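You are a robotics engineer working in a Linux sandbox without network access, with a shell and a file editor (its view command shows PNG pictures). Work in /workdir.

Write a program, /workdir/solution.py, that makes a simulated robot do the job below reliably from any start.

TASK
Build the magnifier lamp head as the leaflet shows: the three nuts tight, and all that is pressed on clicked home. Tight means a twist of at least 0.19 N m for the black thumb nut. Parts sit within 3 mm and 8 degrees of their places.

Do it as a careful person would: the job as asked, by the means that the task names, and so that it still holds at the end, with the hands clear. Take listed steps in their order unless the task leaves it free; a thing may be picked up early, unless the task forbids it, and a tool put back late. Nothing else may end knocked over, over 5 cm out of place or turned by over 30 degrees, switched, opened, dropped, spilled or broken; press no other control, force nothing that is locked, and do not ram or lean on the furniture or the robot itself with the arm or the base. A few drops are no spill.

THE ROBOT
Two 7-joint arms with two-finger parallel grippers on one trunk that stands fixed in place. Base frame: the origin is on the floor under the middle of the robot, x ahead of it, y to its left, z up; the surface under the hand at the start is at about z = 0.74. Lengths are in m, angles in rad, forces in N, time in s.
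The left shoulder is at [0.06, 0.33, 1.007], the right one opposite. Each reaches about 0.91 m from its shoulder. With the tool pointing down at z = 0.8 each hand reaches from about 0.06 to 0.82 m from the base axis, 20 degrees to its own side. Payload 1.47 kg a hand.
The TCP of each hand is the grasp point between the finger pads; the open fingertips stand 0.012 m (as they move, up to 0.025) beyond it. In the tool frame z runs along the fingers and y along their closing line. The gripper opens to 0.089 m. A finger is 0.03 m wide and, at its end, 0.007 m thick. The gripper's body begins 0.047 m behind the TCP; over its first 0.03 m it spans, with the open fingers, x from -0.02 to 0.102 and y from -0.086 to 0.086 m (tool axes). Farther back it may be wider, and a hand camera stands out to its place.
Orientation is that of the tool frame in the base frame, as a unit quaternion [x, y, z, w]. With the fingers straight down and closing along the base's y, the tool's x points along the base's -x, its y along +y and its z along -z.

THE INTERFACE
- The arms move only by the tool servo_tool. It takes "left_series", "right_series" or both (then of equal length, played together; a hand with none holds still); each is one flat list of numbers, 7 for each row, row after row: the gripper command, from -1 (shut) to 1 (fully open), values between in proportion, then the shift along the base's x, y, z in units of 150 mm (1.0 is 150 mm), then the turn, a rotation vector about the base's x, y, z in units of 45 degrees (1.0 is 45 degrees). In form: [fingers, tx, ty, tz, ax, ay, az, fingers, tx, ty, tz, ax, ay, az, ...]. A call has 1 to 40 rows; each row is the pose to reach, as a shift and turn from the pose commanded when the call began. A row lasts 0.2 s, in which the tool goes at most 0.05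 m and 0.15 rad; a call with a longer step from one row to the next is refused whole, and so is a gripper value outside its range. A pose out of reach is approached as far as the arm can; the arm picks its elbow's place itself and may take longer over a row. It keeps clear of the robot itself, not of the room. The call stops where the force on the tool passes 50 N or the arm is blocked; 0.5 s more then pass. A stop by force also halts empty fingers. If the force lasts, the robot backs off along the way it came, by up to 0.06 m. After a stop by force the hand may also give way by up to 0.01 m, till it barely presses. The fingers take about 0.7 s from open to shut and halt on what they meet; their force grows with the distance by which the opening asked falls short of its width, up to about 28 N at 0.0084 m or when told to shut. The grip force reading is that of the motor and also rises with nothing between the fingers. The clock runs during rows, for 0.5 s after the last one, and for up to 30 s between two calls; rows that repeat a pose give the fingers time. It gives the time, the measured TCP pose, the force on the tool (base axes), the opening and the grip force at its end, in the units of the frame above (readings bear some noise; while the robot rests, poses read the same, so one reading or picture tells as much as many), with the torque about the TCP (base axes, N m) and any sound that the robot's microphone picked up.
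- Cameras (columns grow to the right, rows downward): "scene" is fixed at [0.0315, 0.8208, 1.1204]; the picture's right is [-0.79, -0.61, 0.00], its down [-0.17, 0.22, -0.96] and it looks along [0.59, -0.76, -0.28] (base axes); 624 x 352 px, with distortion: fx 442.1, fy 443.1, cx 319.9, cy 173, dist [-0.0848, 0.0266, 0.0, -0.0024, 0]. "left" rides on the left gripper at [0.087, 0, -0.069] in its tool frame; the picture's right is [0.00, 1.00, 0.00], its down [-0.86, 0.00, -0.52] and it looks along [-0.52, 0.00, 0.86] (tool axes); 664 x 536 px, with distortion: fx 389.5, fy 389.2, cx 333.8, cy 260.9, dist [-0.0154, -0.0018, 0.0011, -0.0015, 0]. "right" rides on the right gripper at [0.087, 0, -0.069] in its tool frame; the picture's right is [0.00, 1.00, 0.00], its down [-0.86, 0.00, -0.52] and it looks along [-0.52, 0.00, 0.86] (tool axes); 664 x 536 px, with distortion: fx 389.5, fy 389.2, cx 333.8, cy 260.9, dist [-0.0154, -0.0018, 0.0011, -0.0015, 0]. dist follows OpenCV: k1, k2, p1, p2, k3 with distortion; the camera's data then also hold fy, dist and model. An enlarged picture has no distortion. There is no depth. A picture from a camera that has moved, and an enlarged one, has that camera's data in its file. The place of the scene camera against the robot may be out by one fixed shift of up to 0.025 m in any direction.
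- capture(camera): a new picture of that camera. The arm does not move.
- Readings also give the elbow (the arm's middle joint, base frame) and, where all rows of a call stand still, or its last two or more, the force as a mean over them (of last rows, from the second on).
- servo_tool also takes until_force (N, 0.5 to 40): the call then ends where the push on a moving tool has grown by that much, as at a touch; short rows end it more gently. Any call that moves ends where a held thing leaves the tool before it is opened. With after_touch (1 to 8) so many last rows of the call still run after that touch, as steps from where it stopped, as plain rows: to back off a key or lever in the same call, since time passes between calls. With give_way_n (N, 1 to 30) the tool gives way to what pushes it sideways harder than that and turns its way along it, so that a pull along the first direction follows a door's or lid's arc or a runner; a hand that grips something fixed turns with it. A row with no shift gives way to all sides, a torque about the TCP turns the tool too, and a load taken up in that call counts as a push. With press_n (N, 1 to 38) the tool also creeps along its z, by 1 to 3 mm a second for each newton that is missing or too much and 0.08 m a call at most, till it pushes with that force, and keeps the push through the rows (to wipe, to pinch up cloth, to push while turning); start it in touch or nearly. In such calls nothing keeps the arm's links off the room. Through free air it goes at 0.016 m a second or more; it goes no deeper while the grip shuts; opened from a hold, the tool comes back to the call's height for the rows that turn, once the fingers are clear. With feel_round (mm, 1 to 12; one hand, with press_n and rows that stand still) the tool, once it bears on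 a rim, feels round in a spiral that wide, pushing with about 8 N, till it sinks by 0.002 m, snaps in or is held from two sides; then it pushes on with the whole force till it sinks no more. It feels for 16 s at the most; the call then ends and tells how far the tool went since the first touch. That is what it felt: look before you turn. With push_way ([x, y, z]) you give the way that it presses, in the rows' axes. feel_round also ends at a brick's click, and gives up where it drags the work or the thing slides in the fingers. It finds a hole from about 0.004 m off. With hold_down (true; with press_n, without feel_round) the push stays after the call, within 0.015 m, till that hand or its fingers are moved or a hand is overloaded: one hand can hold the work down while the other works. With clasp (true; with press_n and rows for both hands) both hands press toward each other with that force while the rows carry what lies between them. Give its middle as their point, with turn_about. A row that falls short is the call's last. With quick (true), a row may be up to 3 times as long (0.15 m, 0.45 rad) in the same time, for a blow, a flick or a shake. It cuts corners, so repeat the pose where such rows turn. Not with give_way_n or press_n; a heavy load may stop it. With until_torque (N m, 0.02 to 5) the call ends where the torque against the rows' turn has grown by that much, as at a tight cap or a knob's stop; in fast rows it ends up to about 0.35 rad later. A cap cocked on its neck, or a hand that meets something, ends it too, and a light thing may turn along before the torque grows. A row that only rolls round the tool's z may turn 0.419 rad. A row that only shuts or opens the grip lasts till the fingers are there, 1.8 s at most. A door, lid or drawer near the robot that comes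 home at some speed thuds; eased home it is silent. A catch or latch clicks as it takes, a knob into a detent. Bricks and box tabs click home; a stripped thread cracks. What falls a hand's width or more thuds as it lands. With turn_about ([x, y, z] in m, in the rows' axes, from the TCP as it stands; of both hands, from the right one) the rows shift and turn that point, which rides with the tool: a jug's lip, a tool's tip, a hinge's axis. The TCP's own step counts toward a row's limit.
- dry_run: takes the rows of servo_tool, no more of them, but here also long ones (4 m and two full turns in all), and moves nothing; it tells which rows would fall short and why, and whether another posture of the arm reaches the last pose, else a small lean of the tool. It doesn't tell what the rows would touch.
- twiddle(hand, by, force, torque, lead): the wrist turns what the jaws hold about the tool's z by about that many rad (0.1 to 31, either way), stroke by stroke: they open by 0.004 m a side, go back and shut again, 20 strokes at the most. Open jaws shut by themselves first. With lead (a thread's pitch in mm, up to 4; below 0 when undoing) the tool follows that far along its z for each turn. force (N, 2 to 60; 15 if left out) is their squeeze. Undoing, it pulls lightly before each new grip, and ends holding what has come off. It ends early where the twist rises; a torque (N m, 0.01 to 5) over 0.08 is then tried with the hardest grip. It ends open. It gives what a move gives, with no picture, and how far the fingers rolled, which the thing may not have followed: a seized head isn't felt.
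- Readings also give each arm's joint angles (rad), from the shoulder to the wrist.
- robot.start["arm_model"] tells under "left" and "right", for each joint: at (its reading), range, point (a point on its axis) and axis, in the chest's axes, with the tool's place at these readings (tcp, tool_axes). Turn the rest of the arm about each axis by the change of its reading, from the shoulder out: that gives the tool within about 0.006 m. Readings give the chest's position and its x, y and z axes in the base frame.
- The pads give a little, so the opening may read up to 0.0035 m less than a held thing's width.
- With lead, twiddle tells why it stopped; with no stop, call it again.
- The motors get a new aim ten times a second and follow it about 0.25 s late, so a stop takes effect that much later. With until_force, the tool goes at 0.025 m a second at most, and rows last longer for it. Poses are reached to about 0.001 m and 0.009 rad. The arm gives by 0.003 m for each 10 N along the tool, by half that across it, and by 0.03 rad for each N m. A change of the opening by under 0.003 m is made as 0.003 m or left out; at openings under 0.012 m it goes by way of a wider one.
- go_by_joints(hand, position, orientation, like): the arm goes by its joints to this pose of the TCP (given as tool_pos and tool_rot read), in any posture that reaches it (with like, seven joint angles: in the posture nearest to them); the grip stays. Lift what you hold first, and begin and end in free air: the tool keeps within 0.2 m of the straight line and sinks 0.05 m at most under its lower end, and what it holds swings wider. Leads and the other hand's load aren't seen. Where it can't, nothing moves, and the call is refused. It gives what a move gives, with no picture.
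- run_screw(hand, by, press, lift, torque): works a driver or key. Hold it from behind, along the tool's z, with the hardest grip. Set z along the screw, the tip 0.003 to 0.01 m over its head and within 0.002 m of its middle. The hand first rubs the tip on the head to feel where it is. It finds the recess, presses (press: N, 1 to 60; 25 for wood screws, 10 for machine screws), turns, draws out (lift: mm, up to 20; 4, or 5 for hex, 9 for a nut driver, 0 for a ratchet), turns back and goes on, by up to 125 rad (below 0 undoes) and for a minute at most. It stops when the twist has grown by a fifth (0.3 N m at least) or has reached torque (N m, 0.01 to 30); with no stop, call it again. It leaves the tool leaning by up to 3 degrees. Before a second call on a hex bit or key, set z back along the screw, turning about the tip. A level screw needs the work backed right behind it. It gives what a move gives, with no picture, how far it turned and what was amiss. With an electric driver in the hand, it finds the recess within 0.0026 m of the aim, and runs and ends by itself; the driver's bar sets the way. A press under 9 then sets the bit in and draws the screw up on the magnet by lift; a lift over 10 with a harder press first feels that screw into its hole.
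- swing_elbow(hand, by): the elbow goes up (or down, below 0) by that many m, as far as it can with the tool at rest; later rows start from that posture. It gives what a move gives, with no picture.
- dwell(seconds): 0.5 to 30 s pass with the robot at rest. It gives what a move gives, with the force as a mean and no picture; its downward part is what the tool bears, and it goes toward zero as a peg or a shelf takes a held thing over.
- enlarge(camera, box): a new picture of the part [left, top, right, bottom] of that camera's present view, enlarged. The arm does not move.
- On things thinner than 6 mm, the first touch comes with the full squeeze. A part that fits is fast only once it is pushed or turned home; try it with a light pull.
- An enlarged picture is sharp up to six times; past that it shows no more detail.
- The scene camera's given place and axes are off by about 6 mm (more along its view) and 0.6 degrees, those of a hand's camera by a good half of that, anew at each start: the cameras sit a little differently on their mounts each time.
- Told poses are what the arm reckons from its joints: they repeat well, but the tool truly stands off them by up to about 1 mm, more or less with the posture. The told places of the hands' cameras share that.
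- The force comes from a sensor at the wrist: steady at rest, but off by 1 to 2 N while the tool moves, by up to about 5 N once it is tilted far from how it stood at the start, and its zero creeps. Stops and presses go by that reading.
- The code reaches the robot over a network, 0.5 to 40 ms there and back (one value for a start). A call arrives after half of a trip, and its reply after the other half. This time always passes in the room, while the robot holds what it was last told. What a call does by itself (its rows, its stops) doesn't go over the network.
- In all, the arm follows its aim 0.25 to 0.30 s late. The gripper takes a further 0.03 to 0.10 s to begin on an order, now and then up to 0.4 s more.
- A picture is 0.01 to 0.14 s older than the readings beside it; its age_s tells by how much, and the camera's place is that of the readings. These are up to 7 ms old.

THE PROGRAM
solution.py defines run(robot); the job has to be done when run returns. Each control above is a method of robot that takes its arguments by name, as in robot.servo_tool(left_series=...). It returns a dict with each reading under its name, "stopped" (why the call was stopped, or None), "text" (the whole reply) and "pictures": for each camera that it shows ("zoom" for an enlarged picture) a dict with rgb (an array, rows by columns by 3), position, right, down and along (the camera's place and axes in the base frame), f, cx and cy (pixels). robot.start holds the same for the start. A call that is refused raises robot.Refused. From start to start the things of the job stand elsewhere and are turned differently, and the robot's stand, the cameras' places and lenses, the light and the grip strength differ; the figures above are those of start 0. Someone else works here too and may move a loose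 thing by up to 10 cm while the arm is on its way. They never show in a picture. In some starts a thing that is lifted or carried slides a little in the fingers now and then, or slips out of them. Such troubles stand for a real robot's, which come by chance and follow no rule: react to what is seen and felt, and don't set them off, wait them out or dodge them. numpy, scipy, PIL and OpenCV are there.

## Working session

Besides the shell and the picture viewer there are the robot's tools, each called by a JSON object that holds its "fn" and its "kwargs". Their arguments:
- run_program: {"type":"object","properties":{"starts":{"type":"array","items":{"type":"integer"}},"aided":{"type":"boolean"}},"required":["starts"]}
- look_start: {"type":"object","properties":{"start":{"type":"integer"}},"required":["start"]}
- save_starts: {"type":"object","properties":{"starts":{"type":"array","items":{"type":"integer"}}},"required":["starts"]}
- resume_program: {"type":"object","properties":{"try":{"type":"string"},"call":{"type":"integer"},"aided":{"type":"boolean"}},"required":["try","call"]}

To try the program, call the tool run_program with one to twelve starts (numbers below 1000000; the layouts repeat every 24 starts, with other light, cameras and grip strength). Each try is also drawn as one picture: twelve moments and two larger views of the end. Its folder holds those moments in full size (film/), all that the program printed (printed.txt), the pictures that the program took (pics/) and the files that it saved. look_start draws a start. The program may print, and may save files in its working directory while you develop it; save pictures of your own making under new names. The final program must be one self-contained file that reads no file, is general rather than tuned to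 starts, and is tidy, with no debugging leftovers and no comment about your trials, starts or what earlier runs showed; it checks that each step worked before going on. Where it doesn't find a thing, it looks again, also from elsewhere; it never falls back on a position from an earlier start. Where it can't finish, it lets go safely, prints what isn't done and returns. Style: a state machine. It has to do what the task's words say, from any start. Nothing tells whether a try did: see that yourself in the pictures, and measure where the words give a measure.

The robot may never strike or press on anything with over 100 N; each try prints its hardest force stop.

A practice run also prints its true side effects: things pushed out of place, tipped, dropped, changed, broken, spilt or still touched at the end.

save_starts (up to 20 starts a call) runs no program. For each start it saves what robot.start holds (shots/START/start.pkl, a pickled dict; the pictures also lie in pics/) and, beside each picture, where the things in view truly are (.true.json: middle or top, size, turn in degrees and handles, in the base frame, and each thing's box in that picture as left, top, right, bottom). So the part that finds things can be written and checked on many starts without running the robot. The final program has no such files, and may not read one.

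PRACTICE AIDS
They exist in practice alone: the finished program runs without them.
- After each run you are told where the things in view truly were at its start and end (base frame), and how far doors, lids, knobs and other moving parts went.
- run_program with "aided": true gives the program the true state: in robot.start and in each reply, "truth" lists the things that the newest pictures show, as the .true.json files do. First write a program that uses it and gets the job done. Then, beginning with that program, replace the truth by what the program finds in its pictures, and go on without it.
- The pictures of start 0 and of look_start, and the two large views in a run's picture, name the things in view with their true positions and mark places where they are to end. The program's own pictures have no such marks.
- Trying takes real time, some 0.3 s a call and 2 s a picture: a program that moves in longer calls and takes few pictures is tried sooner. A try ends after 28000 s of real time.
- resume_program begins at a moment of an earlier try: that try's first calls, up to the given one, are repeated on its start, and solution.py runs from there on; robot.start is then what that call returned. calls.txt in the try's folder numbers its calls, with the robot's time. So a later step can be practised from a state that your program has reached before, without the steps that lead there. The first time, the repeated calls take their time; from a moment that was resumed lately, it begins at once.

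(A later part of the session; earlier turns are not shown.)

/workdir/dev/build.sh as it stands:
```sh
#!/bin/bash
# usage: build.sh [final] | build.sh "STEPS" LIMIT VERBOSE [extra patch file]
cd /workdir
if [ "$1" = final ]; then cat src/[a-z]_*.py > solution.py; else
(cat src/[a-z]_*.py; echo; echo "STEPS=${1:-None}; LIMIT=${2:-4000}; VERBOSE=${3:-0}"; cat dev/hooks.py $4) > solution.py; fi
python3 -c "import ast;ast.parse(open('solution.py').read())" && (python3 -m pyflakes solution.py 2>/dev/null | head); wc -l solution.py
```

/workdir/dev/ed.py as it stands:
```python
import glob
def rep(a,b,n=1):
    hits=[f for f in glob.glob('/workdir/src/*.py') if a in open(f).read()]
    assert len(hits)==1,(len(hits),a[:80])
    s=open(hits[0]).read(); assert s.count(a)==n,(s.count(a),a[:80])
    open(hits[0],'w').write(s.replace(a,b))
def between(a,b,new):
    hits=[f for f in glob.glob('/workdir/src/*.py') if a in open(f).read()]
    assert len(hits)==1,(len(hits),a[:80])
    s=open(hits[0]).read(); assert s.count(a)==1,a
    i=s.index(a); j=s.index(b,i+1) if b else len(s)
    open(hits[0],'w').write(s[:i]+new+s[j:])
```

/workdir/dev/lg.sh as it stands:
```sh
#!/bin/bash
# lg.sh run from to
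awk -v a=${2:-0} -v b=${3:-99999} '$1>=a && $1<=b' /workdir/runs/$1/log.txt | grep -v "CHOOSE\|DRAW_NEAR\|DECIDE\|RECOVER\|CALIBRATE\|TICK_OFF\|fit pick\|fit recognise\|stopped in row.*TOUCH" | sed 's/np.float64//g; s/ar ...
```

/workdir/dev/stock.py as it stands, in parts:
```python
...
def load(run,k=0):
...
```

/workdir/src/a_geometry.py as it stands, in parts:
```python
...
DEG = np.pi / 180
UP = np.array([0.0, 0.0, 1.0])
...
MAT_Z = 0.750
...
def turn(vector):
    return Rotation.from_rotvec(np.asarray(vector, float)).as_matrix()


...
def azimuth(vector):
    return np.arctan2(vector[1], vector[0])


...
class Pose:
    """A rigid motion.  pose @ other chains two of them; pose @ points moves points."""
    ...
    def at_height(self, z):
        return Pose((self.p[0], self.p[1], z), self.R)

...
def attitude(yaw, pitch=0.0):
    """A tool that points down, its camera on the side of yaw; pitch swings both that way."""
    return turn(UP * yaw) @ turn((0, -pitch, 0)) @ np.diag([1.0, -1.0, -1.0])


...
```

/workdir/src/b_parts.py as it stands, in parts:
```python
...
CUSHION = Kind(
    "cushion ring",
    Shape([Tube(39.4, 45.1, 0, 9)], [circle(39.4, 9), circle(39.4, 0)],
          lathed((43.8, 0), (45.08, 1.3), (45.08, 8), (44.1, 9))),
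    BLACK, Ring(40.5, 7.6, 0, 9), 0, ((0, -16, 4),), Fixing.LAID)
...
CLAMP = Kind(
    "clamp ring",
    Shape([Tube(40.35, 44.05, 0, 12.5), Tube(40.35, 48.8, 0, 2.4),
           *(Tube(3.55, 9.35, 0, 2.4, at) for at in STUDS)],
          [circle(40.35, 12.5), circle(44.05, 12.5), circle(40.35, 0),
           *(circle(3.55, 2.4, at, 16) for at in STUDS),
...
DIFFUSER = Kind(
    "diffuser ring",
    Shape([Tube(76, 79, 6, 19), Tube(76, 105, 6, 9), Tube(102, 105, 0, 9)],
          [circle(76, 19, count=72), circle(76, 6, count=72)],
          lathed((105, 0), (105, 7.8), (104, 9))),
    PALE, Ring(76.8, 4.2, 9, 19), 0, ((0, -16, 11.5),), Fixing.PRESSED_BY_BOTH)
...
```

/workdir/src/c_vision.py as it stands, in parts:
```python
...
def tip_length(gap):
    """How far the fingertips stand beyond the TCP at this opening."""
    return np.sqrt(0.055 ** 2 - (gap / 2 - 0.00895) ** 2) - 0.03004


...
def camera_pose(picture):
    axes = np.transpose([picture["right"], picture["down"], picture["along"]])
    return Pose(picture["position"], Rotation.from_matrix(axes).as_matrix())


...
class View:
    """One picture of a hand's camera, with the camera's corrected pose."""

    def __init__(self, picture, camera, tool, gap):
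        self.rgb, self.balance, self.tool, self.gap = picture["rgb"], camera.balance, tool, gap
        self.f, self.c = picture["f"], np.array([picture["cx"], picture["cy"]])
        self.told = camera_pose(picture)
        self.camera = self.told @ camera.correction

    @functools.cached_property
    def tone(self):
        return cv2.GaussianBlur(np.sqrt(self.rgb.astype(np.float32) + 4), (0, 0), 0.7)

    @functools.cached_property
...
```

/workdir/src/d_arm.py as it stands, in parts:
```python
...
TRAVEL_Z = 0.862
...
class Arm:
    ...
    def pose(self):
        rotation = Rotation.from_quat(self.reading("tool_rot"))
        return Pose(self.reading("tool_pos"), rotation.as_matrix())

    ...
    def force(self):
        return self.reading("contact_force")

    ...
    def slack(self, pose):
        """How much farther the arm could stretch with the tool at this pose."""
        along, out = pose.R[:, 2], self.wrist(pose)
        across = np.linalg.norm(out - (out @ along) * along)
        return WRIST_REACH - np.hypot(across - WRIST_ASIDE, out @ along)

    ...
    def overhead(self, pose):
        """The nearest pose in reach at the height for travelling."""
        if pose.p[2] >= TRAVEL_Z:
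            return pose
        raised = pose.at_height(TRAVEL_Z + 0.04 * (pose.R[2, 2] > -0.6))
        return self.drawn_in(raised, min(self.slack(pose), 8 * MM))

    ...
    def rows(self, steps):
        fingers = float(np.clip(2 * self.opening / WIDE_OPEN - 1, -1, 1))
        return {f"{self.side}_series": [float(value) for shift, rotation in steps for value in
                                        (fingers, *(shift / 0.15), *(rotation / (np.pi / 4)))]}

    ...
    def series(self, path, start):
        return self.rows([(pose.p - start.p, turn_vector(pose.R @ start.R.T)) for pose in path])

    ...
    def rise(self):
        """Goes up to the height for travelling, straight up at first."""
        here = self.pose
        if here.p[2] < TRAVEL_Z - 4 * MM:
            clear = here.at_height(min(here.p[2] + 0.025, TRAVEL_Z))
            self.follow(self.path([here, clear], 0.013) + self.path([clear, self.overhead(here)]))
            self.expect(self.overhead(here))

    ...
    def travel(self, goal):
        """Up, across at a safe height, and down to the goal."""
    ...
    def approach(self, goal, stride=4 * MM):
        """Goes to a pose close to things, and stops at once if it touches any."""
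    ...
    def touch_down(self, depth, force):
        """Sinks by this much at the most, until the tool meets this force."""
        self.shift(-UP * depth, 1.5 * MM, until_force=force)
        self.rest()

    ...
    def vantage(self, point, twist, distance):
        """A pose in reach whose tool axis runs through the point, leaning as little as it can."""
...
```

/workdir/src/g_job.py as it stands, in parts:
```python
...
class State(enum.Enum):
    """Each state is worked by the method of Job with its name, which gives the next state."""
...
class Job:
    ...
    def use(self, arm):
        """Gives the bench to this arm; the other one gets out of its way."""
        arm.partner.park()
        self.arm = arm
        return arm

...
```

```bash
cd /workdir && dev/lg.sh 034_start12 330 700 170 | grep -v "dry\|stock\|INSPECT\|SURVEY\|refit"; ls runs/034_start12 runs/034_start12/film
```

```text
 396.0 recognise cushion ring [59, 60, 61] None was [504.2 -41. 763. ] TRUE [ 655. -340. 754.] T0 y-88.0 3.4s
 409.9 recognise cushion ring [62, 63, 64] (([ 654.4, -337.4, 754.6]), 0.4, (-0.9)) was [ 654.6 -338.4 753.8] TRUE [ 655. -340. 754.] T0 y-88.0 0.1s
 409.9 plan right merit 4.19 w 8 pick [ 675.2 -302.7 778.8] pitch 0 twist -33 spin -330 rest None 0.6s
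 409.9 PICK cushion ring #277 r tw -111/-115 e 1.23
 425.5 TROUBLE the fingers hold 0.0 mm, not the cushion ring
 512.8 recognise cushion ring [75, 76, 77] None was [504.1 -40.9 763.3] TRUE [ 628. -325. 756.] T2 y-129.0 2.7s
 518.7 swing right [0.232, -0.3781, 1.245] -105 None
 527.0 recognise cushion ring [78, 79, 80] (([ 627.8, -322.6, 756.1]), 2.4, (1.7)) was [ 628. -323. 755.4] TRUE [ 628. -325. 756.] T2 y-129.0 0.0s
 527.0 plan right merit 4.20 w 8 pick [ 662.3 -301.3 780.3] pitch 0 twist -61 spin 30 rest None 0.5s
 527.0 PICK cushion ring #346 r tw -110/-115 e 1.24
 541.7 TROUBLE the fingers hold 0.0 mm, not the cushion ring
 629.8 recognise cushion ring [91, 92, 93] None was [504.3 -40.7 763.3] TRUE [ 628. -327. 756.] T2 y-127.0 2.9s
 636.0 swing right [0.2331, -0.384, 1.243] -104 None
 644.1 recognise cushion ring [94, 95, 96] (([ 627.2, -324.3, 755.9]), 2.1, (0.5)) was [ 627.8 -324.7 755. ] TRUE [ 628. -327. 756.] T2 y-127.0 0.1s
 644.1 plan right merit 4.21 w 8 pick [ 662.1 -303.7 780.1] pitch 0 twist -62 spin 30 rest None 0.5s
 644.1 PICK cushion ring #415 r tw -111/-115 e 1.24
 658.9 TROUBLE the fingers hold 0.0 mm, not the cushion ring
 658.9 FINISH cushion ring #426 r tw -61/-62 e 1.20
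runs/034_start12:
calls.txt
film
film.png
log.txt
pics
printed.txt
solution.py
views.pkl

runs/034_start12/film:
00_0s.png
01_23s.png
02_47s.png
03_63s.png
04_91s.png
05_152s.png
06_189s.png
07_264s.png
08_326s.png
09_410s.png
10_533s.png
11_663s.png
```

```bash
cd /workdir && cat > /tmp/e4.py <<'EOF'
exec(open('/workdir/dev/ed.py').read())
rep('''        self.told = camera_pose(picture)
''','''        axes = camera_pose(picture).R
        self.told = Pose(tool.p + axes @ camera.mount.R.T @ camera.mount.p, axes)
''')
rep('''    """One picture of a hand's camera, with the camera's corrected pose."""
''','''    """One picture of a hand's camera, with the camera's corrected pose.

    The camera's place is reckoned from the tool's, so that the two share their errors.
    """
''')
EOF
python3 /tmp/e4.py
cat > /tmp/p1.py <<'EOF'
def _probe(s):
    b = s.bench
    spots = [('housing', b.housing.p)] + [(t.kind.name[:7], t.pose.p) for t in b.things if t.kind in (CUSHION, CLAMP, DIFFUSER)]
    for arm in s.arms:
        s.use(arm); out = []
        for name, p in spots:
            tool = Pose((p[0], p[1], MAT_Z + tip_length(0.0) + 0.008), attitude(azimuth(p - arm.shoulder)))
            if arm.slack(tool.at_height(TRAVEL_Z)) < 0.008: continue
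            arm.opening = 0.0; arm.travel(arm.overhead(tool)); arm.approach(tool, 0.01); arm.touch_down(0.014, 3)
            z1, f1 = arm.pose.p[2], arm.force[2]
            arm.touch_down(0.004, 4)
            out.append(f"{name} {(z1 - tip_length(0.0) - MAT_Z) * 1e3:.1f}@{f1:.0f} {(arm.pose.p[2] - tip_length(0.0) - MAT_Z) * 1e3:.1f}@{arm.force[2]:.0f}")
            arm.rise()
        print(arm.side, out)
    return State.FINISH
Job.draw_near = _probe
EOF
dev/build.sh None 1100 0 /tmp/p1.py
```

```text
2498 solution.py
```

{"fn": "run_program", "kwargs": {"starts": [12,7,16,17], "aided": true}}

```text
start 12: the program ran to its end; ended at 180 s after 122 calls; force stops 0; side effects: none; picture: runs/035_start12/film.png
truly, at the start (base frame, m): cushion ring middle [0.646, -0.373, 0.754], turned -90.0 degrees; magnifier lens middle [0.525, -0.404, 0.757], turned 6.0 degrees; clamp ring middle [0.641, -0.233, 0.756], turned -90.0 degrees; black thumb nut middle [0.37, -0.193, 0.752], turned -102.0 degrees; black thumb nut middle [0.632, -0.459, 0.747], turned -79.0 degrees; black thumb nut middle [0.439, -0.34, 0.757], turned 3.0 degrees; yellow bulb unit middle [0.439, 0.097, 0.759], turned -90.0 degrees; yellow bulb unit middle [0.455, 0.271, 0.759], turned -136.0 degrees; yellow bulb unit middle [0.431, 0.366, 0.749], turned -147.0 degrees; purple bulb unit middle [0.379, 0.363, 0.749], turned -123.0 degrees; purple bulb unit middle [0.4, 0.317, 0.759], turned -33.0 degrees; purple bulb unit middle [0.367, 0.223, 0.749], turned 82.0 degrees; lamp driver middle [0.374, -0.263, 0.757], turned 134.0 degrees; red plug-in fuse middle [0.449, -0.384, 0.755], turned 20.0 degrees; neck hood middle [0.669, 0.037, 0.768], turned -90.0 degrees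; dimmer knob middle [0.669, -0.121, 0.758], turned -90.0 degrees
truly, at the end (base frame, m): cushion ring middle [0.646, -0.373, 0.754], turned -90.0 degrees; magnifier lens middle [0.525, -0.404, 0.757], turned 6.0 degrees; clamp ring middle [0.641, -0.233, 0.756], turned -90.0 degrees; black thumb nut middle [0.37, -0.193, 0.752], turned -102.0 degrees; black thumb nut middle [0.632, -0.459, 0.747], turned -79.0 degrees; black thumb nut middle [0.439, -0.34, 0.757], turned 3.0 degrees; yellow bulb unit middle [0.439, 0.097, 0.759], turned -90.0 degrees; yellow bulb unit middle [0.455, 0.271, 0.759], turned -136.0 degrees; yellow bulb unit middle [0.431, 0.366, 0.749], turned -147.0 degrees; purple bulb unit middle [0.379, 0.363, 0.749], turned -123.0 degrees; purple bulb unit middle [0.4, 0.317, 0.759], turned -33.0 degrees; purple bulb unit middle [0.367, 0.223, 0.749], turned 82.0 degrees; lamp driver middle [0.374, -0.263, 0.757], turned 134.0 degrees; red plug-in fuse middle [0.449, -0.384, 0.755], turned 20.0 degrees; neck hood middle [0.669, 0.037, 0.768], turned -90.0 degrees; dimmer knob middle [0.669, -0.121, 0.758], turned -90.0 degrees
left ['housing -0.0@0 -0.0@0', 'diffuse -0.2@0 -0.2@0']
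right ['housing -1.9@1 -1.9@0', 'cushion -2.5@1 -2.5@1', 'clamp r -2.6@1 -2.6@1']
open 17 slack 12
time 179.8 calls 122 views 26

start 7: the program ran to its end; ended at 204 s after 121 calls; force stops 0; side effects: none; picture: runs/035_start7/film.png
truly, at the start (base frame, m): cushion ring middle [0.746, -0.223, 0.754], turned -90.0 degrees; magnifier lens middle [0.621, -0.223, 0.757], turned -90.0 degrees; clamp ring middle [0.676, -0.082, 0.756], turned 105.0 degrees; black thumb nut middle [0.576, -0.033, 0.757], turned 179.0 degrees; black thumb nut middle [0.489, -0.085, 0.757], turned 165.0 degrees; black thumb nut middle [0.531, -0.202, 0.757], turned 19.0 degrees; yellow bulb unit middle [0.648, 0.239, 0.759], turned 52.0 degrees; yellow bulb unit middle [0.459, 0.08, 0.749], turned 85.0 degrees; yellow bulb unit middle [0.506, 0.41, 0.759], turned -29.0 degrees; purple bulb unit middle [0.56, 0.337, 0.759], turned 26.0 degrees; purple bulb unit middle [0.557, 0.525, 0.749], turned 17.0 degrees; purple bulb unit middle [0.465, 0.305, 0.749], turned 100.0 degrees; lamp driver middle [0.774, -0.305, 0.757], turned 118.0 degrees; red plug-in fuse middle [0.572, -0.15, 0.755], turned 106.0 degrees; neck hood middle [0.769, 0.187, 0.768], turned -90.0 degrees; dimmer knob middle [0.798, -0.033, 0.758], turned 179.0 degrees
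truly, at the end (base frame, m): cushion ring middle [0.746, -0.223, 0.754], turned -90.0 degrees; magnifier lens middle [0.621, -0.223, 0.757], turned -90.0 degrees; clamp ring middle [0.676, -0.082, 0.756], turned 105.0 degrees; black thumb nut middle [0.576, -0.033, 0.757], turned 179.0 degrees; black thumb nut middle [0.489, -0.085, 0.757], turned 165.0 degrees; black thumb nut middle [0.531, -0.202, 0.757], turned 19.0 degrees; yellow bulb unit middle [0.648, 0.239, 0.759], turned 52.0 degrees; yellow bulb unit middle [0.459, 0.08, 0.749], turned 85.0 degrees; yellow bulb unit middle [0.506, 0.41, 0.759], turned -29.0 degrees; purple bulb unit middle [0.56, 0.337, 0.759], turned 26.0 degrees; purple bulb unit middle [0.557, 0.525, 0.749], turned 17.0 degrees; purple bulb unit middle [0.465, 0.305, 0.749], turned 100.0 degrees; lamp driver middle [0.774, -0.305, 0.757], turned 118.0 degrees; red plug-in fuse middle [0.572, -0.15, 0.755], turned 106.0 degrees; neck hood middle [0.769, 0.187, 0.768], turned -90.0 degrees; dimmer knob middle [0.798, -0.033, 0.758], turned 179.0 degrees
left ['housing -0.4@1 -0.4@1', 'diffuse -0.2@1 -0.2@1']
right ['housing -0.3@0 -0.3@0', 'cushion -0.4@0 -0.4@1', 'clamp r -0.3@0 -0.3@0']
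open 17 slack 12
time 204.3 calls 121 views 26

start 16: the program ran to its end; ended at 198 s after 128 calls; force stops 0; side effects: none; picture: runs/035_start16/film.png
truly, at the start (base frame, m): cushion ring middle [0.546, -0.373, 0.754], turned -90.0 degrees; magnifier lens middle [0.421, -0.373, 0.757], turned -90.0 degrees; clamp ring middle [0.531, -0.241, 0.756], turned -102.0 degrees; black thumb nut middle [0.276, -0.262, 0.749], turned -65.0 degrees; black thumb nut middle [0.376, -0.198, 0.757], turned 75.0 degrees; black thumb nut middle [0.342, -0.273, 0.757], turned -61.0 degrees; yellow bulb unit middle [0.356, 0.091, 0.759], turned 142.0 degrees; yellow bulb unit middle [0.27, 0.323, 0.749], turned 94.0 degrees; yellow bulb unit middle [0.331, 0.217, 0.759], turned 91.0 degrees; purple bulb unit middle [0.277, 0.101, 0.749], turned -13.0 degrees; purple bulb unit middle [0.27, 0.299, 0.749], turned -89.0 degrees; purple bulb unit middle [0.364, 0.263, 0.759], turned 160.0 degrees; lamp driver middle [0.269, -0.105, 0.755], turned -7.0 degrees; red plug-in fuse middle [0.312, -0.359, 0.755], turned -161.0 degrees; neck hood middle [0.569, 0.037, 0.768], turned -90.0 degrees; dimmer knob middle [0.631, -0.312, 0.748], turned -47.0 degrees
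truly, at the end (base frame, m): cushion ring middle [0.546, -0.373, 0.754], turned -90.0 degrees; magnifier lens middle [0.421, -0.373, 0.757], turned -90.0 degrees; clamp ring middle [0.531, -0.241, 0.756], turned -102.0 degrees; black thumb nut middle [0.276, -0.262, 0.749], turned -65.0 degrees; black thumb nut middle [0.376, -0.198, 0.757], turned 75.0 degrees; black thumb nut middle [0.342, -0.273, 0.757], turned -61.0 degrees; yellow bulb unit middle [0.356, 0.091, 0.759], turned 142.0 degrees; yellow bulb unit middle [0.27, 0.323, 0.749], turned 94.0 degrees; yellow bulb unit middle [0.331, 0.217, 0.759], turned 91.0 degrees; purple bulb unit middle [0.277, 0.101, 0.749], turned -13.0 degrees; purple bulb unit middle [0.27, 0.299, 0.749], turned -89.0 degrees; purple bulb unit middle [0.364, 0.263, 0.759], turned 160.0 degrees; lamp driver middle [0.269, -0.105, 0.755], turned -7.0 degrees; red plug-in fuse middle [0.312, -0.359, 0.755], turned -161.0 degrees; neck hood middle [0.569, 0.037, 0.768], turned -90.0 degrees; dimmer knob middle [0.631, -0.312, 0.748], turned -47.0 degrees
left ['housing 0.6@1 0.6@1', 'diffuse 0.6@1 0.6@0']
right ['housing -0.6@1 -0.6@0', 'cushion -0.4@1 -0.4@0', 'clamp r -0.8@0 -0.8@0', 'diffuse -1.2@0 -1.2@0']
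open 17 slack 12
time 198.3 calls 128 views 26

start 17: the program ran to its end; ended at 181 s after 121 calls; force stops 0; side effects: none; picture: runs/035_start17/film.png
truly, at the start (base frame, m): cushion ring middle [0.646, -0.373, 0.754], turned -90.0 degrees; magnifier lens middle [0.457, -0.384, 0.757], turned 1.0 degrees; clamp ring middle [0.665, -0.229, 0.756], turned -169.0 degrees; black thumb nut middle [0.729, -0.361, 0.747], turned -86.0 degrees; black thumb nut middle [0.395, -0.233, 0.757], turned 178.0 degrees; black thumb nut middle [0.468, -0.305, 0.757], turned 125.0 degrees; yellow bulb unit middle [0.549, 0.086, 0.759], turned -53.0 degrees; yellow bulb unit middle [0.416, 0.289, 0.759], turned -82.0 degrees; yellow bulb unit middle [0.497, 0.35, 0.759], turned 19.0 degrees; purple bulb unit middle [0.434, 0.175, 0.759], turned -79.0 degrees; purple bulb unit middle [0.402, 0.25, 0.759], turned 144.0 degrees; purple bulb unit middle [0.414, 0.094, 0.759], turned 71.0 degrees; lamp driver middle [0.662, -0.458, 0.755], turned 173.0 degrees; red plug-in fuse middle [0.542, -0.319, 0.755], turned -106.0 degrees; neck hood middle [0.669, 0.037, 0.768], turned -90.0 degrees; dimmer knob middle [0.669, -0.121, 0.758], turned -90.0 degrees
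truly, at the end (base frame, m): cushion ring middle [0.646, -0.373, 0.754], turned -90.0 degrees; magnifier lens middle [0.457, -0.384, 0.757], turned 1.0 degrees; clamp ring middle [0.665, -0.229, 0.756], turned -169.0 degrees; black thumb nut middle [0.729, -0.361, 0.747], turned -86.0 degrees; black thumb nut middle [0.395, -0.233, 0.757], turned 178.0 degrees; black thumb nut middle [0.468, -0.305, 0.757], turned 125.0 degrees; yellow bulb unit middle [0.549, 0.086, 0.759], turned -53.0 degrees; yellow bulb unit middle [0.416, 0.289, 0.759], turned -82.0 degrees; yellow bulb unit middle [0.497, 0.35, 0.759], turned 19.0 degrees; purple bulb unit middle [0.434, 0.175, 0.759], turned -79.0 degrees; purple bulb unit middle [0.402, 0.25, 0.759], turned 144.0 degrees; purple bulb unit middle [0.414, 0.094, 0.759], turned 71.0 degrees; lamp driver middle [0.662, -0.458, 0.755], turned 173.0 degrees; red plug-in fuse middle [0.542, -0.319, 0.755], turned -106.0 degrees; neck hood middle [0.669, 0.037, 0.768], turned -90.0 degrees; dimmer knob middle [0.669, -0.121, 0.758], turned -90.0 degrees
left ['housing 0.3@0 0.3@0', 'diffuse 0.2@0 0.2@0']
right ['housing -0.4@1 -0.4@1', 'cushion -0.2@0 -0.2@0', 'clamp r -0.6@1 -0.6@1']
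open 17 slack 12
time 181.3 calls 121 views 26
```

```bash
cd /workdir && f() { dev/lg.sh $1 $2 $3 ${4:-170} | grep -v "dry\|INSPECT\|SURVEY\|refit\|swing"; echo; }; f 034_start3 190 330; f 034_start3 480 1000 | cut -c1-150
```

```text
 200.9 recognise cushion ring [33, 34, 35] (([ 712.2, -145.9, 754.4]), 0.2, (47.8)) was [ 713.7 -145.4 754.4] TRUE [ 713. -145. 754.] T0 y-152.0 0.1s
 200.9 plan right merit 3.75 w 8 pick [ 676.1 -127.4 778.6] pitch 0 twist 45 spin 105 rest None 0.4s
 200.9 PICK cushion ring #160 r tw 98/115 e 1.13
 218.9 ALIGN cushion ring #173 r tw 39/45 e 1.19
 226.8 fit see_hold [38] 84/84 moved [-0.6 -1.2 0.1] [ 0.1 -0.2 -0.1] 0.4s TRUE [605. 157. 782.] T0 y-95.0 seen [604.4 156. 782.3]
 226.8 INSERT cushion ring #181 r tw 68/77 e 1.12
 237.7 touch 3 [571.3 137.1 794.8] [-0.2 -0.1 0.4] height 15.9
 248.3 recognise cushion ring [40, 41, 42] (([604.5, 156.4, 762.6]), 0.2, (-0.1)) was [605.3 156.6 770.7] TRUE [605. 157. 762.] T0 y-95.0 0.2s
 260.1 recognise magnifier lens [43, 44, 45] (([ 620.2, -173.1, 757.7]), 0.1, (0.4)) was [ 620.4 -173. 757.4] TRUE [ 621. -173. 757.] T0 y-90.0 0.0s
 260.1 plan right merit 4.58 w 7 pick [ 579.2 -173.4 782.8] pitch 0 twist 74 spin 30 rest None 0.4s
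 260.1 PICK magnifier lens #215 r tw 107/115 e 1.23
 274.7 #227 r {} [ 578.4 -173.9 862.4] F [0.1, -0.2, 0.1] Tz -0.01 gap 0.0 stopped in row 4 (right hand): the held thing left the tool; the commanded pose is now the meas
 276.2 TROUBLE the right hand did not get where it was sent
 317.9 stock [47, 48, 49, 50, 51, 52, 53, 54] magnif(589,-175) clamp (731,-33) neck h(769,237) diffus(704,444) thumb (530,-43) thumb (501,-104) thumb (501,26) thumb (603,

 513.6 stock [79, 80, 81, 82, 83, 84, 85, 86] clamp (628,196) neck h(769,237) diffus(704,445) thumb (501,-104) thumb (530,-43) thumb (501,26) thumb (6
 554.0 recognise clamp ring [88, 89, 90] None was [606.5 157.4 788.2] TRUE [638. 196. 781.] T17 y-87.0 9.5s
 570.6 recognise clamp ring [91, 92, 93] (([628.1, 195.9, 783.1]), 17.1, (0.7)) was [628.2 196. 781.9] TRUE [638. 196. 781.] T17 y-87.0 8.5s
 570.6 plan left merit 3.76 w 6 pick [609.6 235.7 799.5] pitch -15 twist 31 spin 0.0 rest None 0.5s
 570.6 PICK clamp ring #440 l tw 109/115 e 1.24
 594.1 ALIGN clamp ring #451 l tw 26/32 e 1.24
 597.0 FAULT drop clamp ring 0 110
 601.0 TROUBLE the fingers hold 0.0 mm, not the clamp ring
 643.5 stock [95, 96, 97, 98, 99, 100, 101, 102] neck h(769,237) diffus(703,445) thumb (501,23) thumb (501,-106) thumb (530,-44) thumb (605,55) thumb 
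 684.2 recognise clamp ring [104, 105, 106] None was [606.3 157.4 788.4] TRUE [600. 262. 781.] T20 y-104.0 9.5s
 684.2 TROUBLE no clamp ring is in sight
 737.9 stock [107, 108, 109, 110, 111, 112, 113, 114] neck h(770,237) diffus(704,445) thumb (501,-106) thumb (501,26) thumb (530,-44) thumb (605,55) t
 776.8 recognise clamp ring [116, 117, 118] None was [606.5 157.6 788.2] TRUE [600. 262. 781.] T20 y-104.0 9.7s
 776.8 TROUBLE no clamp ring is in sight
 835.0 stock [119, 120, 121, 122, 123, 124, 125, 126] clamp (590,264) neck h(770,237) diffus(704,445) thumb (501,-104) thumb (530,-43) thumb (501,26) 
 874.4 recognise clamp ring [128, 129, 130] None was [606.5 157.4 788.4] TRUE [600. 262. 781.] T20 y-104.0 10.6s
 892.3 recognise clamp ring [131, 132, 133] (([590.2, 264.2, 779.3]), 19.7, (107.7)) was [590.3 264.4 779. ] TRUE [600. 262. 781.] T20 y-104.0 0.1s
 900.3 recognise thumb nut [134, 135, 136] None was [556.6 245.2 755. ] TRUE [503. 25. 757.] T0 y44.0 0.0s
 909.5 recognise thumb nut [137, 138, 139] None was [627.1 257.2 755. ] TRUE [503. 25. 757.] T0 y44.0 0.0s
 909.5 plan left merit 4.76 w 6 pick [559.5 297.7 790.5] pitch -12 twist 35 spin -240 rest None 0.5s
 909.5 PICK clamp ring #608 l tw 106/115 e 1.24
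 926.0 ALIGN clamp ring #620 l tw 24/36 e 1.28
 931.8 fit see_hold [142] 114/128 moved [ 0. -0. -0.3] [-0. -0.5 -0.6] 0.0s TRUE [617. 157. 811.] T1 y-89.0 seen [606.4 156.6 811.2]
 931.8 INSERT clamp ring #628 l tw 73/77 e 1.26
 949.6 touch 3 [571.3 178. 811.6] [ 0.5 -0.1 0.8] height 32.3
 959.3 recognise clamp ring [144, 145, 146] (([607. , 157.4, 788.5]), 0.1, (-0.1)) was [606.3 157.5 788.6] TRUE [617. 157. 788.] T0 y-90.0 0.4s
 959.3 FINISH #656 l tw -107/-114 e 1.25
```

```bash
cd /workdir && f() { dev/lg.sh $1 $2 $3 ${4:-170} | grep -v "dry\|INSPECT\|SURVEY\|refit\|swing"; echo; }; f 034_start4 100 700 160; f 034_start2 300 450 150
```

```text
 102.9 stock [18, 19, 20, 21, 22, 23, 24, 25] cushio(739,-234) magnif(621,-223) clamp (731,-82) neck h(768,188) diffus(696,369) thumb (560,-40) thumb (571,-301)
 143.1 recognise neck hood [26, 27, 28] (([769.1, 187.6, 768.5]), 0.1, (0.1)) was [768.4 187.8 769. ] TRUE [769. 187. 768.] T0 y-90.0 0.1s
 143.1 plan left merit 4.43 w 49 pick [764.7 187.6 785.4] pitch 15 twist 14 spin 0.0 rest None 0.1s
 143.1 PICK neck hood #96 l tw 110/115 e 1.12
 175.9 ALIGN neck hood #122 l tw 16/14 e 1.18
 178.1 FAULT drop neck hood 110 30
 182.2 TROUBLE the fingers hold 0.0 mm, not the neck hood
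 228.2 stock [30, 31, 32, 33, 34, 35, 36, 37] cushio(739,-234) magnif(621,-223) clamp (729,-82) neck h(774,201) diffus(696,370) thumb (560,-40) thumb (571,-301)
 270.0 recognise neck hood [39, 40, 41] (([773.4, 200.7, 778.3]), 17.2, (70.2)) was [749.5 107.6 777.1] TRUE [775. 204. 768.] T163 y-20.0 3.6s
 281.8 recognise neck hood [42, 43, 44] (([773.8, 200.8, 778.6]), 17.2, (70.1)) was [773.7 200.8 777.5] TRUE [775. 204. 768.] T163 y-20.0 0.0s
 281.8 plan left merit 3.20 w 49 pick [770.7 192.2 793.4] pitch 32 twist 100 spin 0.0 rest None 0.1s
 281.8 PICK neck hood #180 l tw 114/115 e 1.12
 300.5 ALIGN neck hood #194 l tw 95/101 e 1.09
 304.1 FAULT drop neck hood 40 60
 308.4 TROUBLE the fingers hold 0.0 mm, not the neck hood
 355.5 stock [46, 47, 48, 49, 50, 51, 52, 53] cushio(740,-234) magnif(620,-224) clamp (731,-82) neck h(635,169) diffus(696,370) thumb (571,-303) thumb (560,-42)
 397.2 recognise neck hood [55, 56, 57] None was [749.4 107.6 776.9] TRUE [639. 170. 782.] T173 y-100.0 3.7s
 408.6 recognise neck hood [58, 59, 60] (([638.6, 169.2, 792.7]), 7.2, (169.2)) was [635.4 169.4 791.6] TRUE [639. 170. 782.] T173 y-100.0 3.3s
 408.6 plan left merit 4.56 w 49 pick [633. 168.4 809.2] pitch 18 twist 13 spin -180 rest None 0.1s
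 408.6 PICK neck hood #252 l tw 113/115 e 1.24
 430.8 ALIGN neck hood #267 l tw 24/13 e 1.26
 437.3 fit see_hold [63] 33/38 moved [ 0.3 0.1 -0.5] [ 0.1 -0.1 0.1] 0.0s TRUE [750. 107. 796.] T180 y-90.0 seen [750. 107.4 806.5]
 437.3 INSERT neck hood #275 l tw 28/22 e 1.16
 448.5 touch 3 [744.3 106.8 807.7] [-0.6 -0.4 -0.2] height 23.0
 450.7 touch 3 [744.4 106.8 807.7] [-0.1 -0.2 -0.2] height 23.0
 450.7 #288 l {'press_n': 9} [742.6 107.4 802.8] F [-2.3, -0.8, 7.0] Tz 0.05 gap 0.0487 
 452.0 #289 l {'press_n': 17} [741.8 107.7 802.8] F [-1.4, -0.3, 15.4] Tz 0.05 gap 0.0487 
 455.7 pushed (9, 17) [742.6 107.6 803. ] [ 0. -0.2 4.1] False height 18.3
 459.7 TROUBLE something is in the way of the left hand
 470.2 touch 2.5 [681. 364.3 795.1] [ 0. -0.2 -0.1] 
 521.5 stock [65, 66, 67, 68, 69, 70, 71, 72] cushio(740,-234) magnif(621,-224) clamp (731,-82) neck h(686,375) diffus(696,369) thumb (560,-42) thumb (571,-301)
 562.5 recognise neck hood [74, 75, 76] None was [749.6 107.4 777. ] TRUE [686. 365. 768.] T180 y-75.0 3.3s
 577.6 recognise neck hood [77, 78, 79] None was [686.2 374.7 769.2] TRUE [686. 365. 768.] T180 y-75.0 0.4s
 577.6 TROUBLE no neck hood is in sight
 622.9 stock [80, 81, 82, 83, 84, 85, 86, 87] cushio(740,-234) magnif(621,-223) clamp (731,-82) neck h(685,374) diffus(696,370) thumb (560,-42) thumb (571,-301)
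 663.8 recognise neck hood [89, 90, 91] None was [749.4 107.5 776.9] TRUE [686. 365. 768.] T180 y-75.0 3.2s
 677.5 recognise neck hood [92, 93, 94] None was [685. 374.3 769.5] TRUE [686. 365. 768.] T180 y-75.0 0.5s
 677.5 TROUBLE no neck hood is in sight
 677.5 FINISH neck hood #409 l tw 112/115 e 1.21

 302.6 recognise magnifier lens [49, 50, 51] (([625.1, 66.4, 784.1]), 33.9, (-5.1)) was [606.5 57.4 774.4] TRUE [624. 66. 784.] T34 y93.0 3.1s
 302.6 plan left merit 4.86 w 7 pick [628.1 93.7 823.6] pitch 21 twist 17 spin -330 rest None 0.9s
 302.6 PICK magnifier lens #231 l tw -100/-115 e 1.21
 323.3 ALIGN magnifier lens #244 l tw 35/17 e 1.26
 326.3 FAULT drop magnifier lens -60 -70
 330.4 TROUBLE the fingers hold 0.0 mm, not the magnifier lens
 376.6 stock [53, 54, 55, 56, 57, 58, 59, 60] clamp (732,-132) neck h(770,138) diffus(725,411) thumb (501,-185) thumb (531,-146) thumb (474,-247) thum
 417.0 recognise magnifier lens [62, 63, 64] None was [606.4 57.4 774.2] TRUE [523. -20. 778.] T30 y124.0 2.7s
 417.0 TROUBLE no magnifier lens is in sight
```

```bash
cd /workdir && for d in runs/02[2-9]* runs/03*; do [ -f $d/log.txt ] && awk -v d=$(basename $d) '/ (PICK|ALIGN|INSERT|SET_DOWN) /{st=$2" "$3" "$4; if($2=="PICK") n++} /left the tool/{print d, "pick#" n, st, $1, $5,$6,$7,$8}' $d/log.txt; done; echo; for d in runs/029* runs/033*; do echo $(basename $d) $(grep -c " PICK " $d/log.txt) $(grep TROUBLE $d/log.txt | cut -c1-70 | tr -s ' ' | tr '\n' ';' | cut -c1-420); done
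```

```text
027_start0 pick#3 PICK clamp ring 272.9 [ 691.4 -142.4 862.2]
029_start0 pick#3 PICK clamp ring 284.5 [ 692.5 -142.7 862.4]
029_start0 pick#24 ALIGN diffuser ring 2932.9 [606.3 151.6 862.3] F
034_start3 pick#3 PICK magnifier lens 274.7 [ 578.4 -173.9 862.4]

029_start0 24 286.0 TROUBLE the right hand did not get where it was sent; 536.6 TROUBLE the clamp ring does not go in; 694.1 TROUBLE the thumb nut is not where it was; 2545.1 TROUBLE the wrist would come too near the bench; 2948.1 TROUBLE the fingers hold 0.0 mm, not the diffuser ring; 3007.2 TROUBLE no diffuser ring is in sight; 3065.6 TROUBLE no diffuser ring is in sight; 3124.3 TROUBLE no diffuser ring is in sight; 3182.0 TROU
029_start1 23
029_start11 27 2034.3 TROUBLE the purple bulb unit sits badly in the fingers; 2213.4 TROUBLE the purple bulb unit sits badly in the fingers; 2328.5 TROUBLE the purple bulb unit sits badly in the fingers; 2974.7 TROUBLE the left hand did not get where it was sent;
029_start2 27 702.6 TROUBLE something is in the way of the right hand; 2638.9 TROUBLE the fuse has moved in the fingers;
029_start3 21
029_start4 24
029_start5 7 1029.8 TROUBLE the thumb nut is not where it was; 1098.3 TROUBLE the thumb nut is not where it was; 1163.5 TROUBLE the thumb nut is not where it was; 1245.8 TROUBLE the thumb nut is not where it was; 1317.6 TROUBLE the thumb nut is not where it was;
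029_start9 23 2724.2 TROUBLE no hand can take the neck hood; 2786.1 TROUBLE no hand can take the neck hood; 2854.5 TROUBLE the neck hood is not where it was; 2918.8 TROUBLE no hand can take the neck hood; 2987.6 TROUBLE no hand can take the neck hood;
033_start11 2 273.9 TROUBLE the fuse does not click home; 347.8 TROUBLE no hand can take the fuse; 422.4 TROUBLE no hand can take the fuse; 493.2 TROUBLE no hand can take the fuse; 565.6 TROUBLE no hand can take the fuse;
033_start2 7 495.5 TROUBLE something is in the way of the left hand;
```

```bash
cd /workdir && f() { dev/lg.sh $1 $2 $3 ${4:-170} | grep -v "dry\|INSPECT\|SURVEY\|refit\|swing\|stock\|press_n\|touch\|ALIGN\|INSERT\|PICK"; echo; }; f 034_start7 100 1200 150; f 034_start8 200 330 170; f 034_start10 220 330 170
```

```text
 140.9 recognise yellow bulb unit [26, 27, 28] (([458.4, 80.5, 749.4]), 89.4, (88.0)) was [461.7 78.9 755. ] TRUE [459. 80. 749.] T90 y85.0 0.5s
 140.9 plan None 0.0s
 145.7 plan right merit 1.31 w 18 pick [441.2 82.2 770.9] pitch -5 twist 124 spin None rest (([505.5, -35.7, 782.2]), 72, 100) 0.5s
 156.3 recognise yellow bulb unit [29, 30, 31] (([459. , 79.2, 749.2]), 89.8, (85.6)) was [458.4 80.5 749.4] TRUE [459. 80. 749.] T90 y85.0 0.6s
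 156.3 plan None 0.0s
 163.3 plan left merit 2.80 w 18 pick [458.7 79.2 768.1] pitch 0 twist 26 spin None rest (([509.8, -19.5, 777.9]), 0, 98) 1.0s
 181.3 SET_DOWN yellow bulb unit #132 l tw 24/26 e 1.29
 203.2 recognise yellow bulb unit [33, 34, 35] (([510.1, -20.1, 759.1]), 90.3, (-30.9)) was [510.2 -18.8 758.7] TRUE [511. -21. 759.] T90 y150.0 0.5s
 203.2 plan None 0.0s
 203.2 plan left merit 1.52 w 18 pick [501.3 -35. 780.7] pitch -5 twist -78 spin None rest (([495.1, -10.6, 782.2]), 72, 87) 0.4s
 224.6 SET_DOWN yellow bulb unit #169 l tw -70/-77 e 1.24
 256.4 recognise yellow bulb unit [37, 38, 39] (([510.6, -19.6, 759.1]), 0.1, (1.0)) was [511.4 -19.4 760.2] TRUE [511. -20. 759.] T0 y-109.0 0.6s
 256.4 plan None 1.3s
 264.8 plan left merit 2.80 w 18 pick [510.6 -19.6 777.4] pitch 0 twist -51 spin None rest (([510. , -19.2, 777.3]), 0, -52) 1.2s
 291.6 SET_DOWN yellow bulb unit #222 l tw -62/-51 e 1.24
 312.8 recognise yellow bulb unit [41, 42, 43] (([509.8, -19. , 759.1]), 0.1, (0.9)) was [510. -19.6 759. ] TRUE [510. -20. 759.] T0 y-110.0 0.7s
 312.8 plan left merit 4.11 w 18 pick [504.3 -19.1 784.1] pitch 0 twist 39 spin 30 rest None 1.3s
 346.9 FAULT drop yellow bulb unit 70 30
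 350.7 TROUBLE the fingers hold 0.0 mm, not the yellow bulb unit
 435.9 recognise yellow bulb unit [54, 55, 56] None was [678.2 149.6 767.1] TRUE [692. 91. 767.] T180 y-135.0 0.2s
 449.3 recognise yellow bulb unit [57, 58, 59] (([505.3, 410.2, 759. ]), 0.1, (8.7)) was [506.7 410.4 755. ] TRUE [506. 410. 759.] T0 y-29.0 0.6s
 449.3 plan left merit 4.25 w 18 pick [502. 405.8 783.9] pitch 0 twist 44 spin -15 rest None 1.0s
 485.8 fit see_hold [62] 63/66 moved [-0.1 0.4 -0.4] [ 0.3 -0.1 0. ] 0.0s TRUE [679. 149. 783.] T0 y-53.0 seen [678.7 149.4 783.2]
 497.7 pushed (9, 17) [673.6 147.1 795.3] [ 0.5 -0.3 2.7] False height 11.5
 501.4 pushed (24, 31) [673.6 147.1 791.4] [-0.1 0.1 2.9] True height 7.6
 504.8 DONE yellow bulb unit [678.5 149.5 767.5] TRUE [679. 149. 767.] T0 y-53.0
 515.2 recognise purple bulb unit [65, 66, 67] (([465. , 305. , 749.1]), 91.0, (-73.9)) was [467.7 303.9 755. ] TRUE [465. 305. 749.] T90 y100.0 0.5s
 515.2 plan None 0.0s
 520.4 plan right merit 0.64 w 18 pick [446. 301.7 770.1] pitch -10 twist 126 spin None rest (([497.2, 261. , 782.1]), 72, -86) 0.5s
 533.3 recognise purple bulb unit [68, 69, 70] (([465.6, 303.8, 749. ]), 89.4, (-75.2)) was [465. 305. 749.1] TRUE [465. 305. 749.] T90 y100.0 0.6s
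 533.3 plan None 0.0s
 541.7 plan left merit 2.80 w 18 pick [465.4 303.7 767.9] pitch -0 twist 13 spin None rest (([510. , 273.3, 778. ]), 1, 98) 0.7s
 565.5 SET_DOWN purple bulb unit #426 l tw 17/13 e 1.30
 588.4 recognise purple bulb unit [72, 73, 74] (([510.2, 272.5, 759.3]), 90.6, (0.1)) was [510.4 273.4 758.7] TRUE [511. 272. 759.] T90 y180.0 0.7s
 588.4 plan None 0.0s
 588.4 plan left merit 1.50 w 18 pick [510.3 255.3 780.9] pitch -5 twist -76 spin None rest (([493.4, 278.3, 782.3]), 72, -88) 0.8s
 610.5 SET_DOWN purple bulb unit #463 l tw -80/-77 e 1.29
 614.1 #465 l {'until_force': 5} [495.5 278.2 817.8] F [-1.1, 0.3, -0.7] Tz -0.01 gap 0.0175 left hand out of reach, approached as far as the arm can:
 639.2 recognise purple bulb unit [76, 77, 78] None was [513.8 273.2 785.7] TRUE [496. 278. 759.] T90 y-107.0 0.0s
 639.2 TROUBLE the purple bulb unit is not where it was
 704.2 recognise purple bulb unit [88, 89, 90] None was [678.3 65.6 767.2] TRUE [496. 278. 759.] T90 y-107.0 0.2s
 718.0 recognise purple bulb unit [91, 92, 93] (([495.2, 278.6, 759.3]), 89.3, (71.2)) was [494.7 278.4 755. ] TRUE [496. 278. 759.] T90 y-107.0 0.6s
 718.0 plan None 0.0s
 718.0 TROUBLE no hand can get to the seat of the purple bulb unit
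 807.5 recognise purple bulb unit [103, 104, 105] None was [678.4 65.9 767.2] TRUE [496. 278. 759.] T90 y-107.0 0.2s
 819.1 recognise purple bulb unit [106, 107, 108] (([495.1, 278.7, 759.2]), 88.8, (67.7)) was [494.7 278.4 755. ] TRUE [496. 278. 759.] T90 y-107.0 0.
 819.1 plan None 0.0s
 819.1 plan left merit 2.80 w 18 pick [494.9 278.8 778.1] pitch 0 twist -10 spin None rest (([510.1, 274.5, 778. ]), 1, -99) 1.2s
 842.2 SET_DOWN purple bulb unit #611 l tw -14/-11 e 1.30
 864.3 recognise purple bulb unit [110, 111, 112] (([509.9, 273.1, 759.3]), 90.3, (-15.9)) was [510. 273.4 759.2] TRUE [510. 273. 759.] T90 y165.0 0.6
 864.3 plan None 0.0s
 864.3 plan left merit 1.52 w 18 pick [514.7 289.6 780.9] pitch -5 twist 75 spin None rest (([492.8, 273.8, 782.3]), 72, 87) 0.7s
 883.3 SET_DOWN purple bulb unit #643 l tw 66/75 e 1.29
 915.5 #658 l {} [508.3 272.6 845.6] F [0.0, 0.7, -0.3] Tz 0.0 gap 0.0884 left hand out of reach, approached as far as the arm can: row 5 (row 5: join
 918.2 #661 l {} [508.4 272.1 845.7] F [0.0, 1.0, -0.4] Tz -0.02 gap 0.0884 left hand out of reach, approached as far as the arm can: row 1 (row 1: jo
 920.0 recognise purple bulb unit [114, 115, 116] (([507.9, 273.5, 759.1]), 0.0, (-0.3)) was [509.2 273.8 760.7] TRUE [508. 273. 759.] T0 y147.0 0.6s
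 933.1 plan right merit 1.57 w 18 pick [501.1 266.8 785.5] pitch 10 twist -10 spin 285 rest None 1.4s
 945.8 recognise purple bulb unit [117, 118, 119] (([508.8, 272.2, 758.9]), 0.4, (0.0)) was [507.9 273.5 759.1] TRUE [508. 273. 759.] T0 y147.0 0.7s
 954.3 plan right merit 2.28 w 18 pick [502.1 265.4 785.2] pitch 10 twist -10 spin 285 rest None 1.3s
 977.9 FAULT drop purple bulb unit 0 0
 984.2 TROUBLE the fingers hold 0.0 mm, not the purple bulb unit
 1004.5 #729 l {} [ 559.9 453.8 1000.8] F [0.0, 1.0, -0.2] Tz -0.01 gap 0.0884 left hand out of reach, approached as far as the arm can: row 19 (row 1
 1008.9 #730 l {} [ 562. 453.5 1001. ] F [-0.2, 1.0, -0.2] Tz -0.01 gap 0.0884 left hand out of reach, approached as far as the arm can: row 1 (row 1:
 1011.7 JOINTS left None
 1082.1 recognise purple bulb unit [130, 131, 132] None was [678.3 65.7 767.1] TRUE [607. 110. 759.] T0 y71.0 0.2s
 1094.2 recognise purple bulb unit [133, 134, 135] (([556.2, 525.4, 748.8]), 0.4, (4.6)) was [556.2 524.4 755. ] TRUE [557. 525. 749.] T0 y17.0 0.6s
 1094.2 plan left merit 3.81 w 18 pick [547.5 529.5 775.1] pitch 10 twist -54 spin 0.0 rest None 0.9s
 1119.7 FINISH purple bulb unit #792 l tw -60/-55 e 1.28

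 225.6 recognise fuse [34, 35, 36] (([ 625.7, -235.3, 759.6]), 0.4, (165.1)) was [ 627.3 -234.4 759.8] TRUE [ 625. -235. 759.] T0 y75.0 0.9s
 225.6 plan right merit 3.52 w 18 pick [ 617.7 -233.1 788.3] pitch 35 twist -46 spin -180 rest None 0.1s
 249.9 FAULT drop fuse 150 0
 254.0 TROUBLE the fingers hold 0.0 mm, not the fuse
 319.9 recognise fuse [47, 48, 49] None was [768.6 57.5 767.7] TRUE [764. 94. 759.] T56 y0.0 0.2s
 328.8 recognise fuse [50, 51, 52] (([763.4, 93.9, 759.2]), 56.7, (90.1)) was [765.9 95.8 755. ] TRUE [764. 94. 759.] T56 y0.0 1.1s
 328.8 plan None 0.0s
 328.8 plan None 0.1s
 328.8 TROUBLE no hand can take the fuse

 279.5 recognise dimmer knob [47, 48, 49] None was [749.4 56.8 793.6] TRUE [778. 11. 760.] T90 y134.0 0.2s
 289.4 recognise dimmer knob [50, 51, 52] (([777.4, 10.8, 760.5]), 90.4, (-46.4)) was [779.2 9.4 755. ] TRUE [778. 11. 760.] T90 y134.0 0.6s
 289.4 plan None 0.0s
 289.4 plan None 0.4s
 289.4 TROUBLE no hand can take the dimmer knob
```

```bash
cd /workdir && grep -h "out of reach" runs/034*/log.txt runs/029*/log.txt | sed 's/.*gap [0-9.]* //' | cut -c55-160 | sed 's/row [0-9, ]*(row [0-9]*: //' | cut -c1-40 | sort | uniq -c | sort -rn | head; grep -h " dry " runs/034*/log.txt | sed 's/.*(row [0-9]*: //' | cut -c1-22 | sort | uniq -c | sort -rn | head; sed -n '/ 610.5/,/ 639.2/p' runs/034_start7/log.txt | cut -c1-260; python3 - <<'EOF'
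import pickle,numpy as np,glob
s=pickle.load(open(sorted(glob.glob('/workdir/shots/*/start.pkl'))[0],'rb'))
m=s['arm_model']
for side in ('left','right'):
    print(side); 
    for k,v in m[side].items(): print(' ',k,np.round(v,3).tolist())
EOF
```

```text
      2 can: joint 6 at its end (1 is at the sho
      2 an: joint 5, 7 at its end (1 is at the s
      2 an: joint 1, 6 at its end (1 is at the s
      1 an: the arm is stretched; short by 0.035
      1 an: the arm is stretched; short by 0.008
      1 an: joint 1, 3, 6 at its end (1 is at th
      1 an: joint 1 at its end (1 is at the shou
     54 joint 7 at its end (1 
      6 joint 2, 7 at its end 
      5 the arm is stretched; 
      5 joint 5, 7 at its end 
      4 joint 6 at its end (1 
      1 joint 6, 7 at its end 
      1 joint 3, 5, 7 at its e
  610.5 SET_DOWN purple bulb unit #463 l tw -80/-77 elbow 1.29
  614.1    #465 l {'until_force': 5} [495.5 278.2 817.8] F [-1.1, 0.3, -0.7] Tz -0.01 gap 0.0175 left hand out of reach, approached as far as the arm can: row 23 (row 23: joint 1, 3, 6 at its end (1 is at the shoulder); short by 0.006 m and 0.017 
  622.8   touch 2.5 [497.7 277.7 807.1] [-0.9  0.4 -0.7] 
  629.4 INSPECT purple bulb unit #471 l tw -7/-8 elbow 1.30
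  639.2   recognise purple bulb unit [76, 77, 78] None was [513.8 273.2 785.7] TRUE [496. 278. 759.] T90 y-107.0 0.0s
left
  at [0.672, -0.296, -0.263, 2.218, -0.081, 1.211, -2.693]
  range [[-3.054, 3.054], [-2.025, 2.059], [-3.054, 3.054], [-0.052, 3.159], [-3.054, 3.054], [-1.658, 3.107], [-3.054, 3.054]]
  point [[0.06, 0.33, 0.0], [0.06, 0.33, 0.0], [-0.007, 0.383, 0.28], [0.04, 0.364, 0.295], [0.356, 0.219, 0.247], [0.356, 0.219, 0.247], [0.424, 0.186, 0.15]]
  axis [[0.0, 0.0, -1.0], [0.623, 0.782, 0.0], [0.228, -0.182, -0.956], [0.407, 0.91, -0.076], [-0.843, 0.406, 0.352], [0.434, 0.901, 0.0], [0.0, -0.0, 1.0]]Traceback (most recent call last):
  File "<stdin>", line 6, in <module>
    return _wrapfunc(a, 'round', decimals=decimals, out=out)
    return _wrapit(obj, method, *args, **kwds)
    result = getattr(arr, method)(*args, **kwds)
numpy._core._exceptions._UFuncOutputCastingError: Cannot cast ufunc 'multiply' output from dtype('float64') to dtype('bool') with casting rule 'same_kind'
```

```bash
cd /workdir && cat > /tmp/p1.py <<'EOF'
def _probe(s):
    for arm in s.arms:
        s.use(arm)
        p = np.array([0.6, 0.15 * arm.sign, 0.85])
        arm.travel(arm.vantage(p, -115 * DEG, 0.0))
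        for total in (150, 200, 260):
            path = [Pose(arm.pose.p, turn(UP * a * DEG) @ arm.pose.R) for a in np.linspace(0, total, 7)[1:]]
            a = s.robot.dry_run(**arm.series(path, arm.pose))['text']
            b = s.robot.dry_run(**arm.rows([(0 * UP, UP * a * DEG) for a in np.linspace(0, total, 7)[1:]]))['text']
            print(arm.side, total, 'wrapped:', a[:90].replace('\n', '|'), ' unwrapped:', b[:60].replace('\n', '|'))
    return State.FINISH
Job.explore = _probe
EOF
dev/build.sh None 1100 0 /tmp/p1.py
```

```text
2494 solution.py
```

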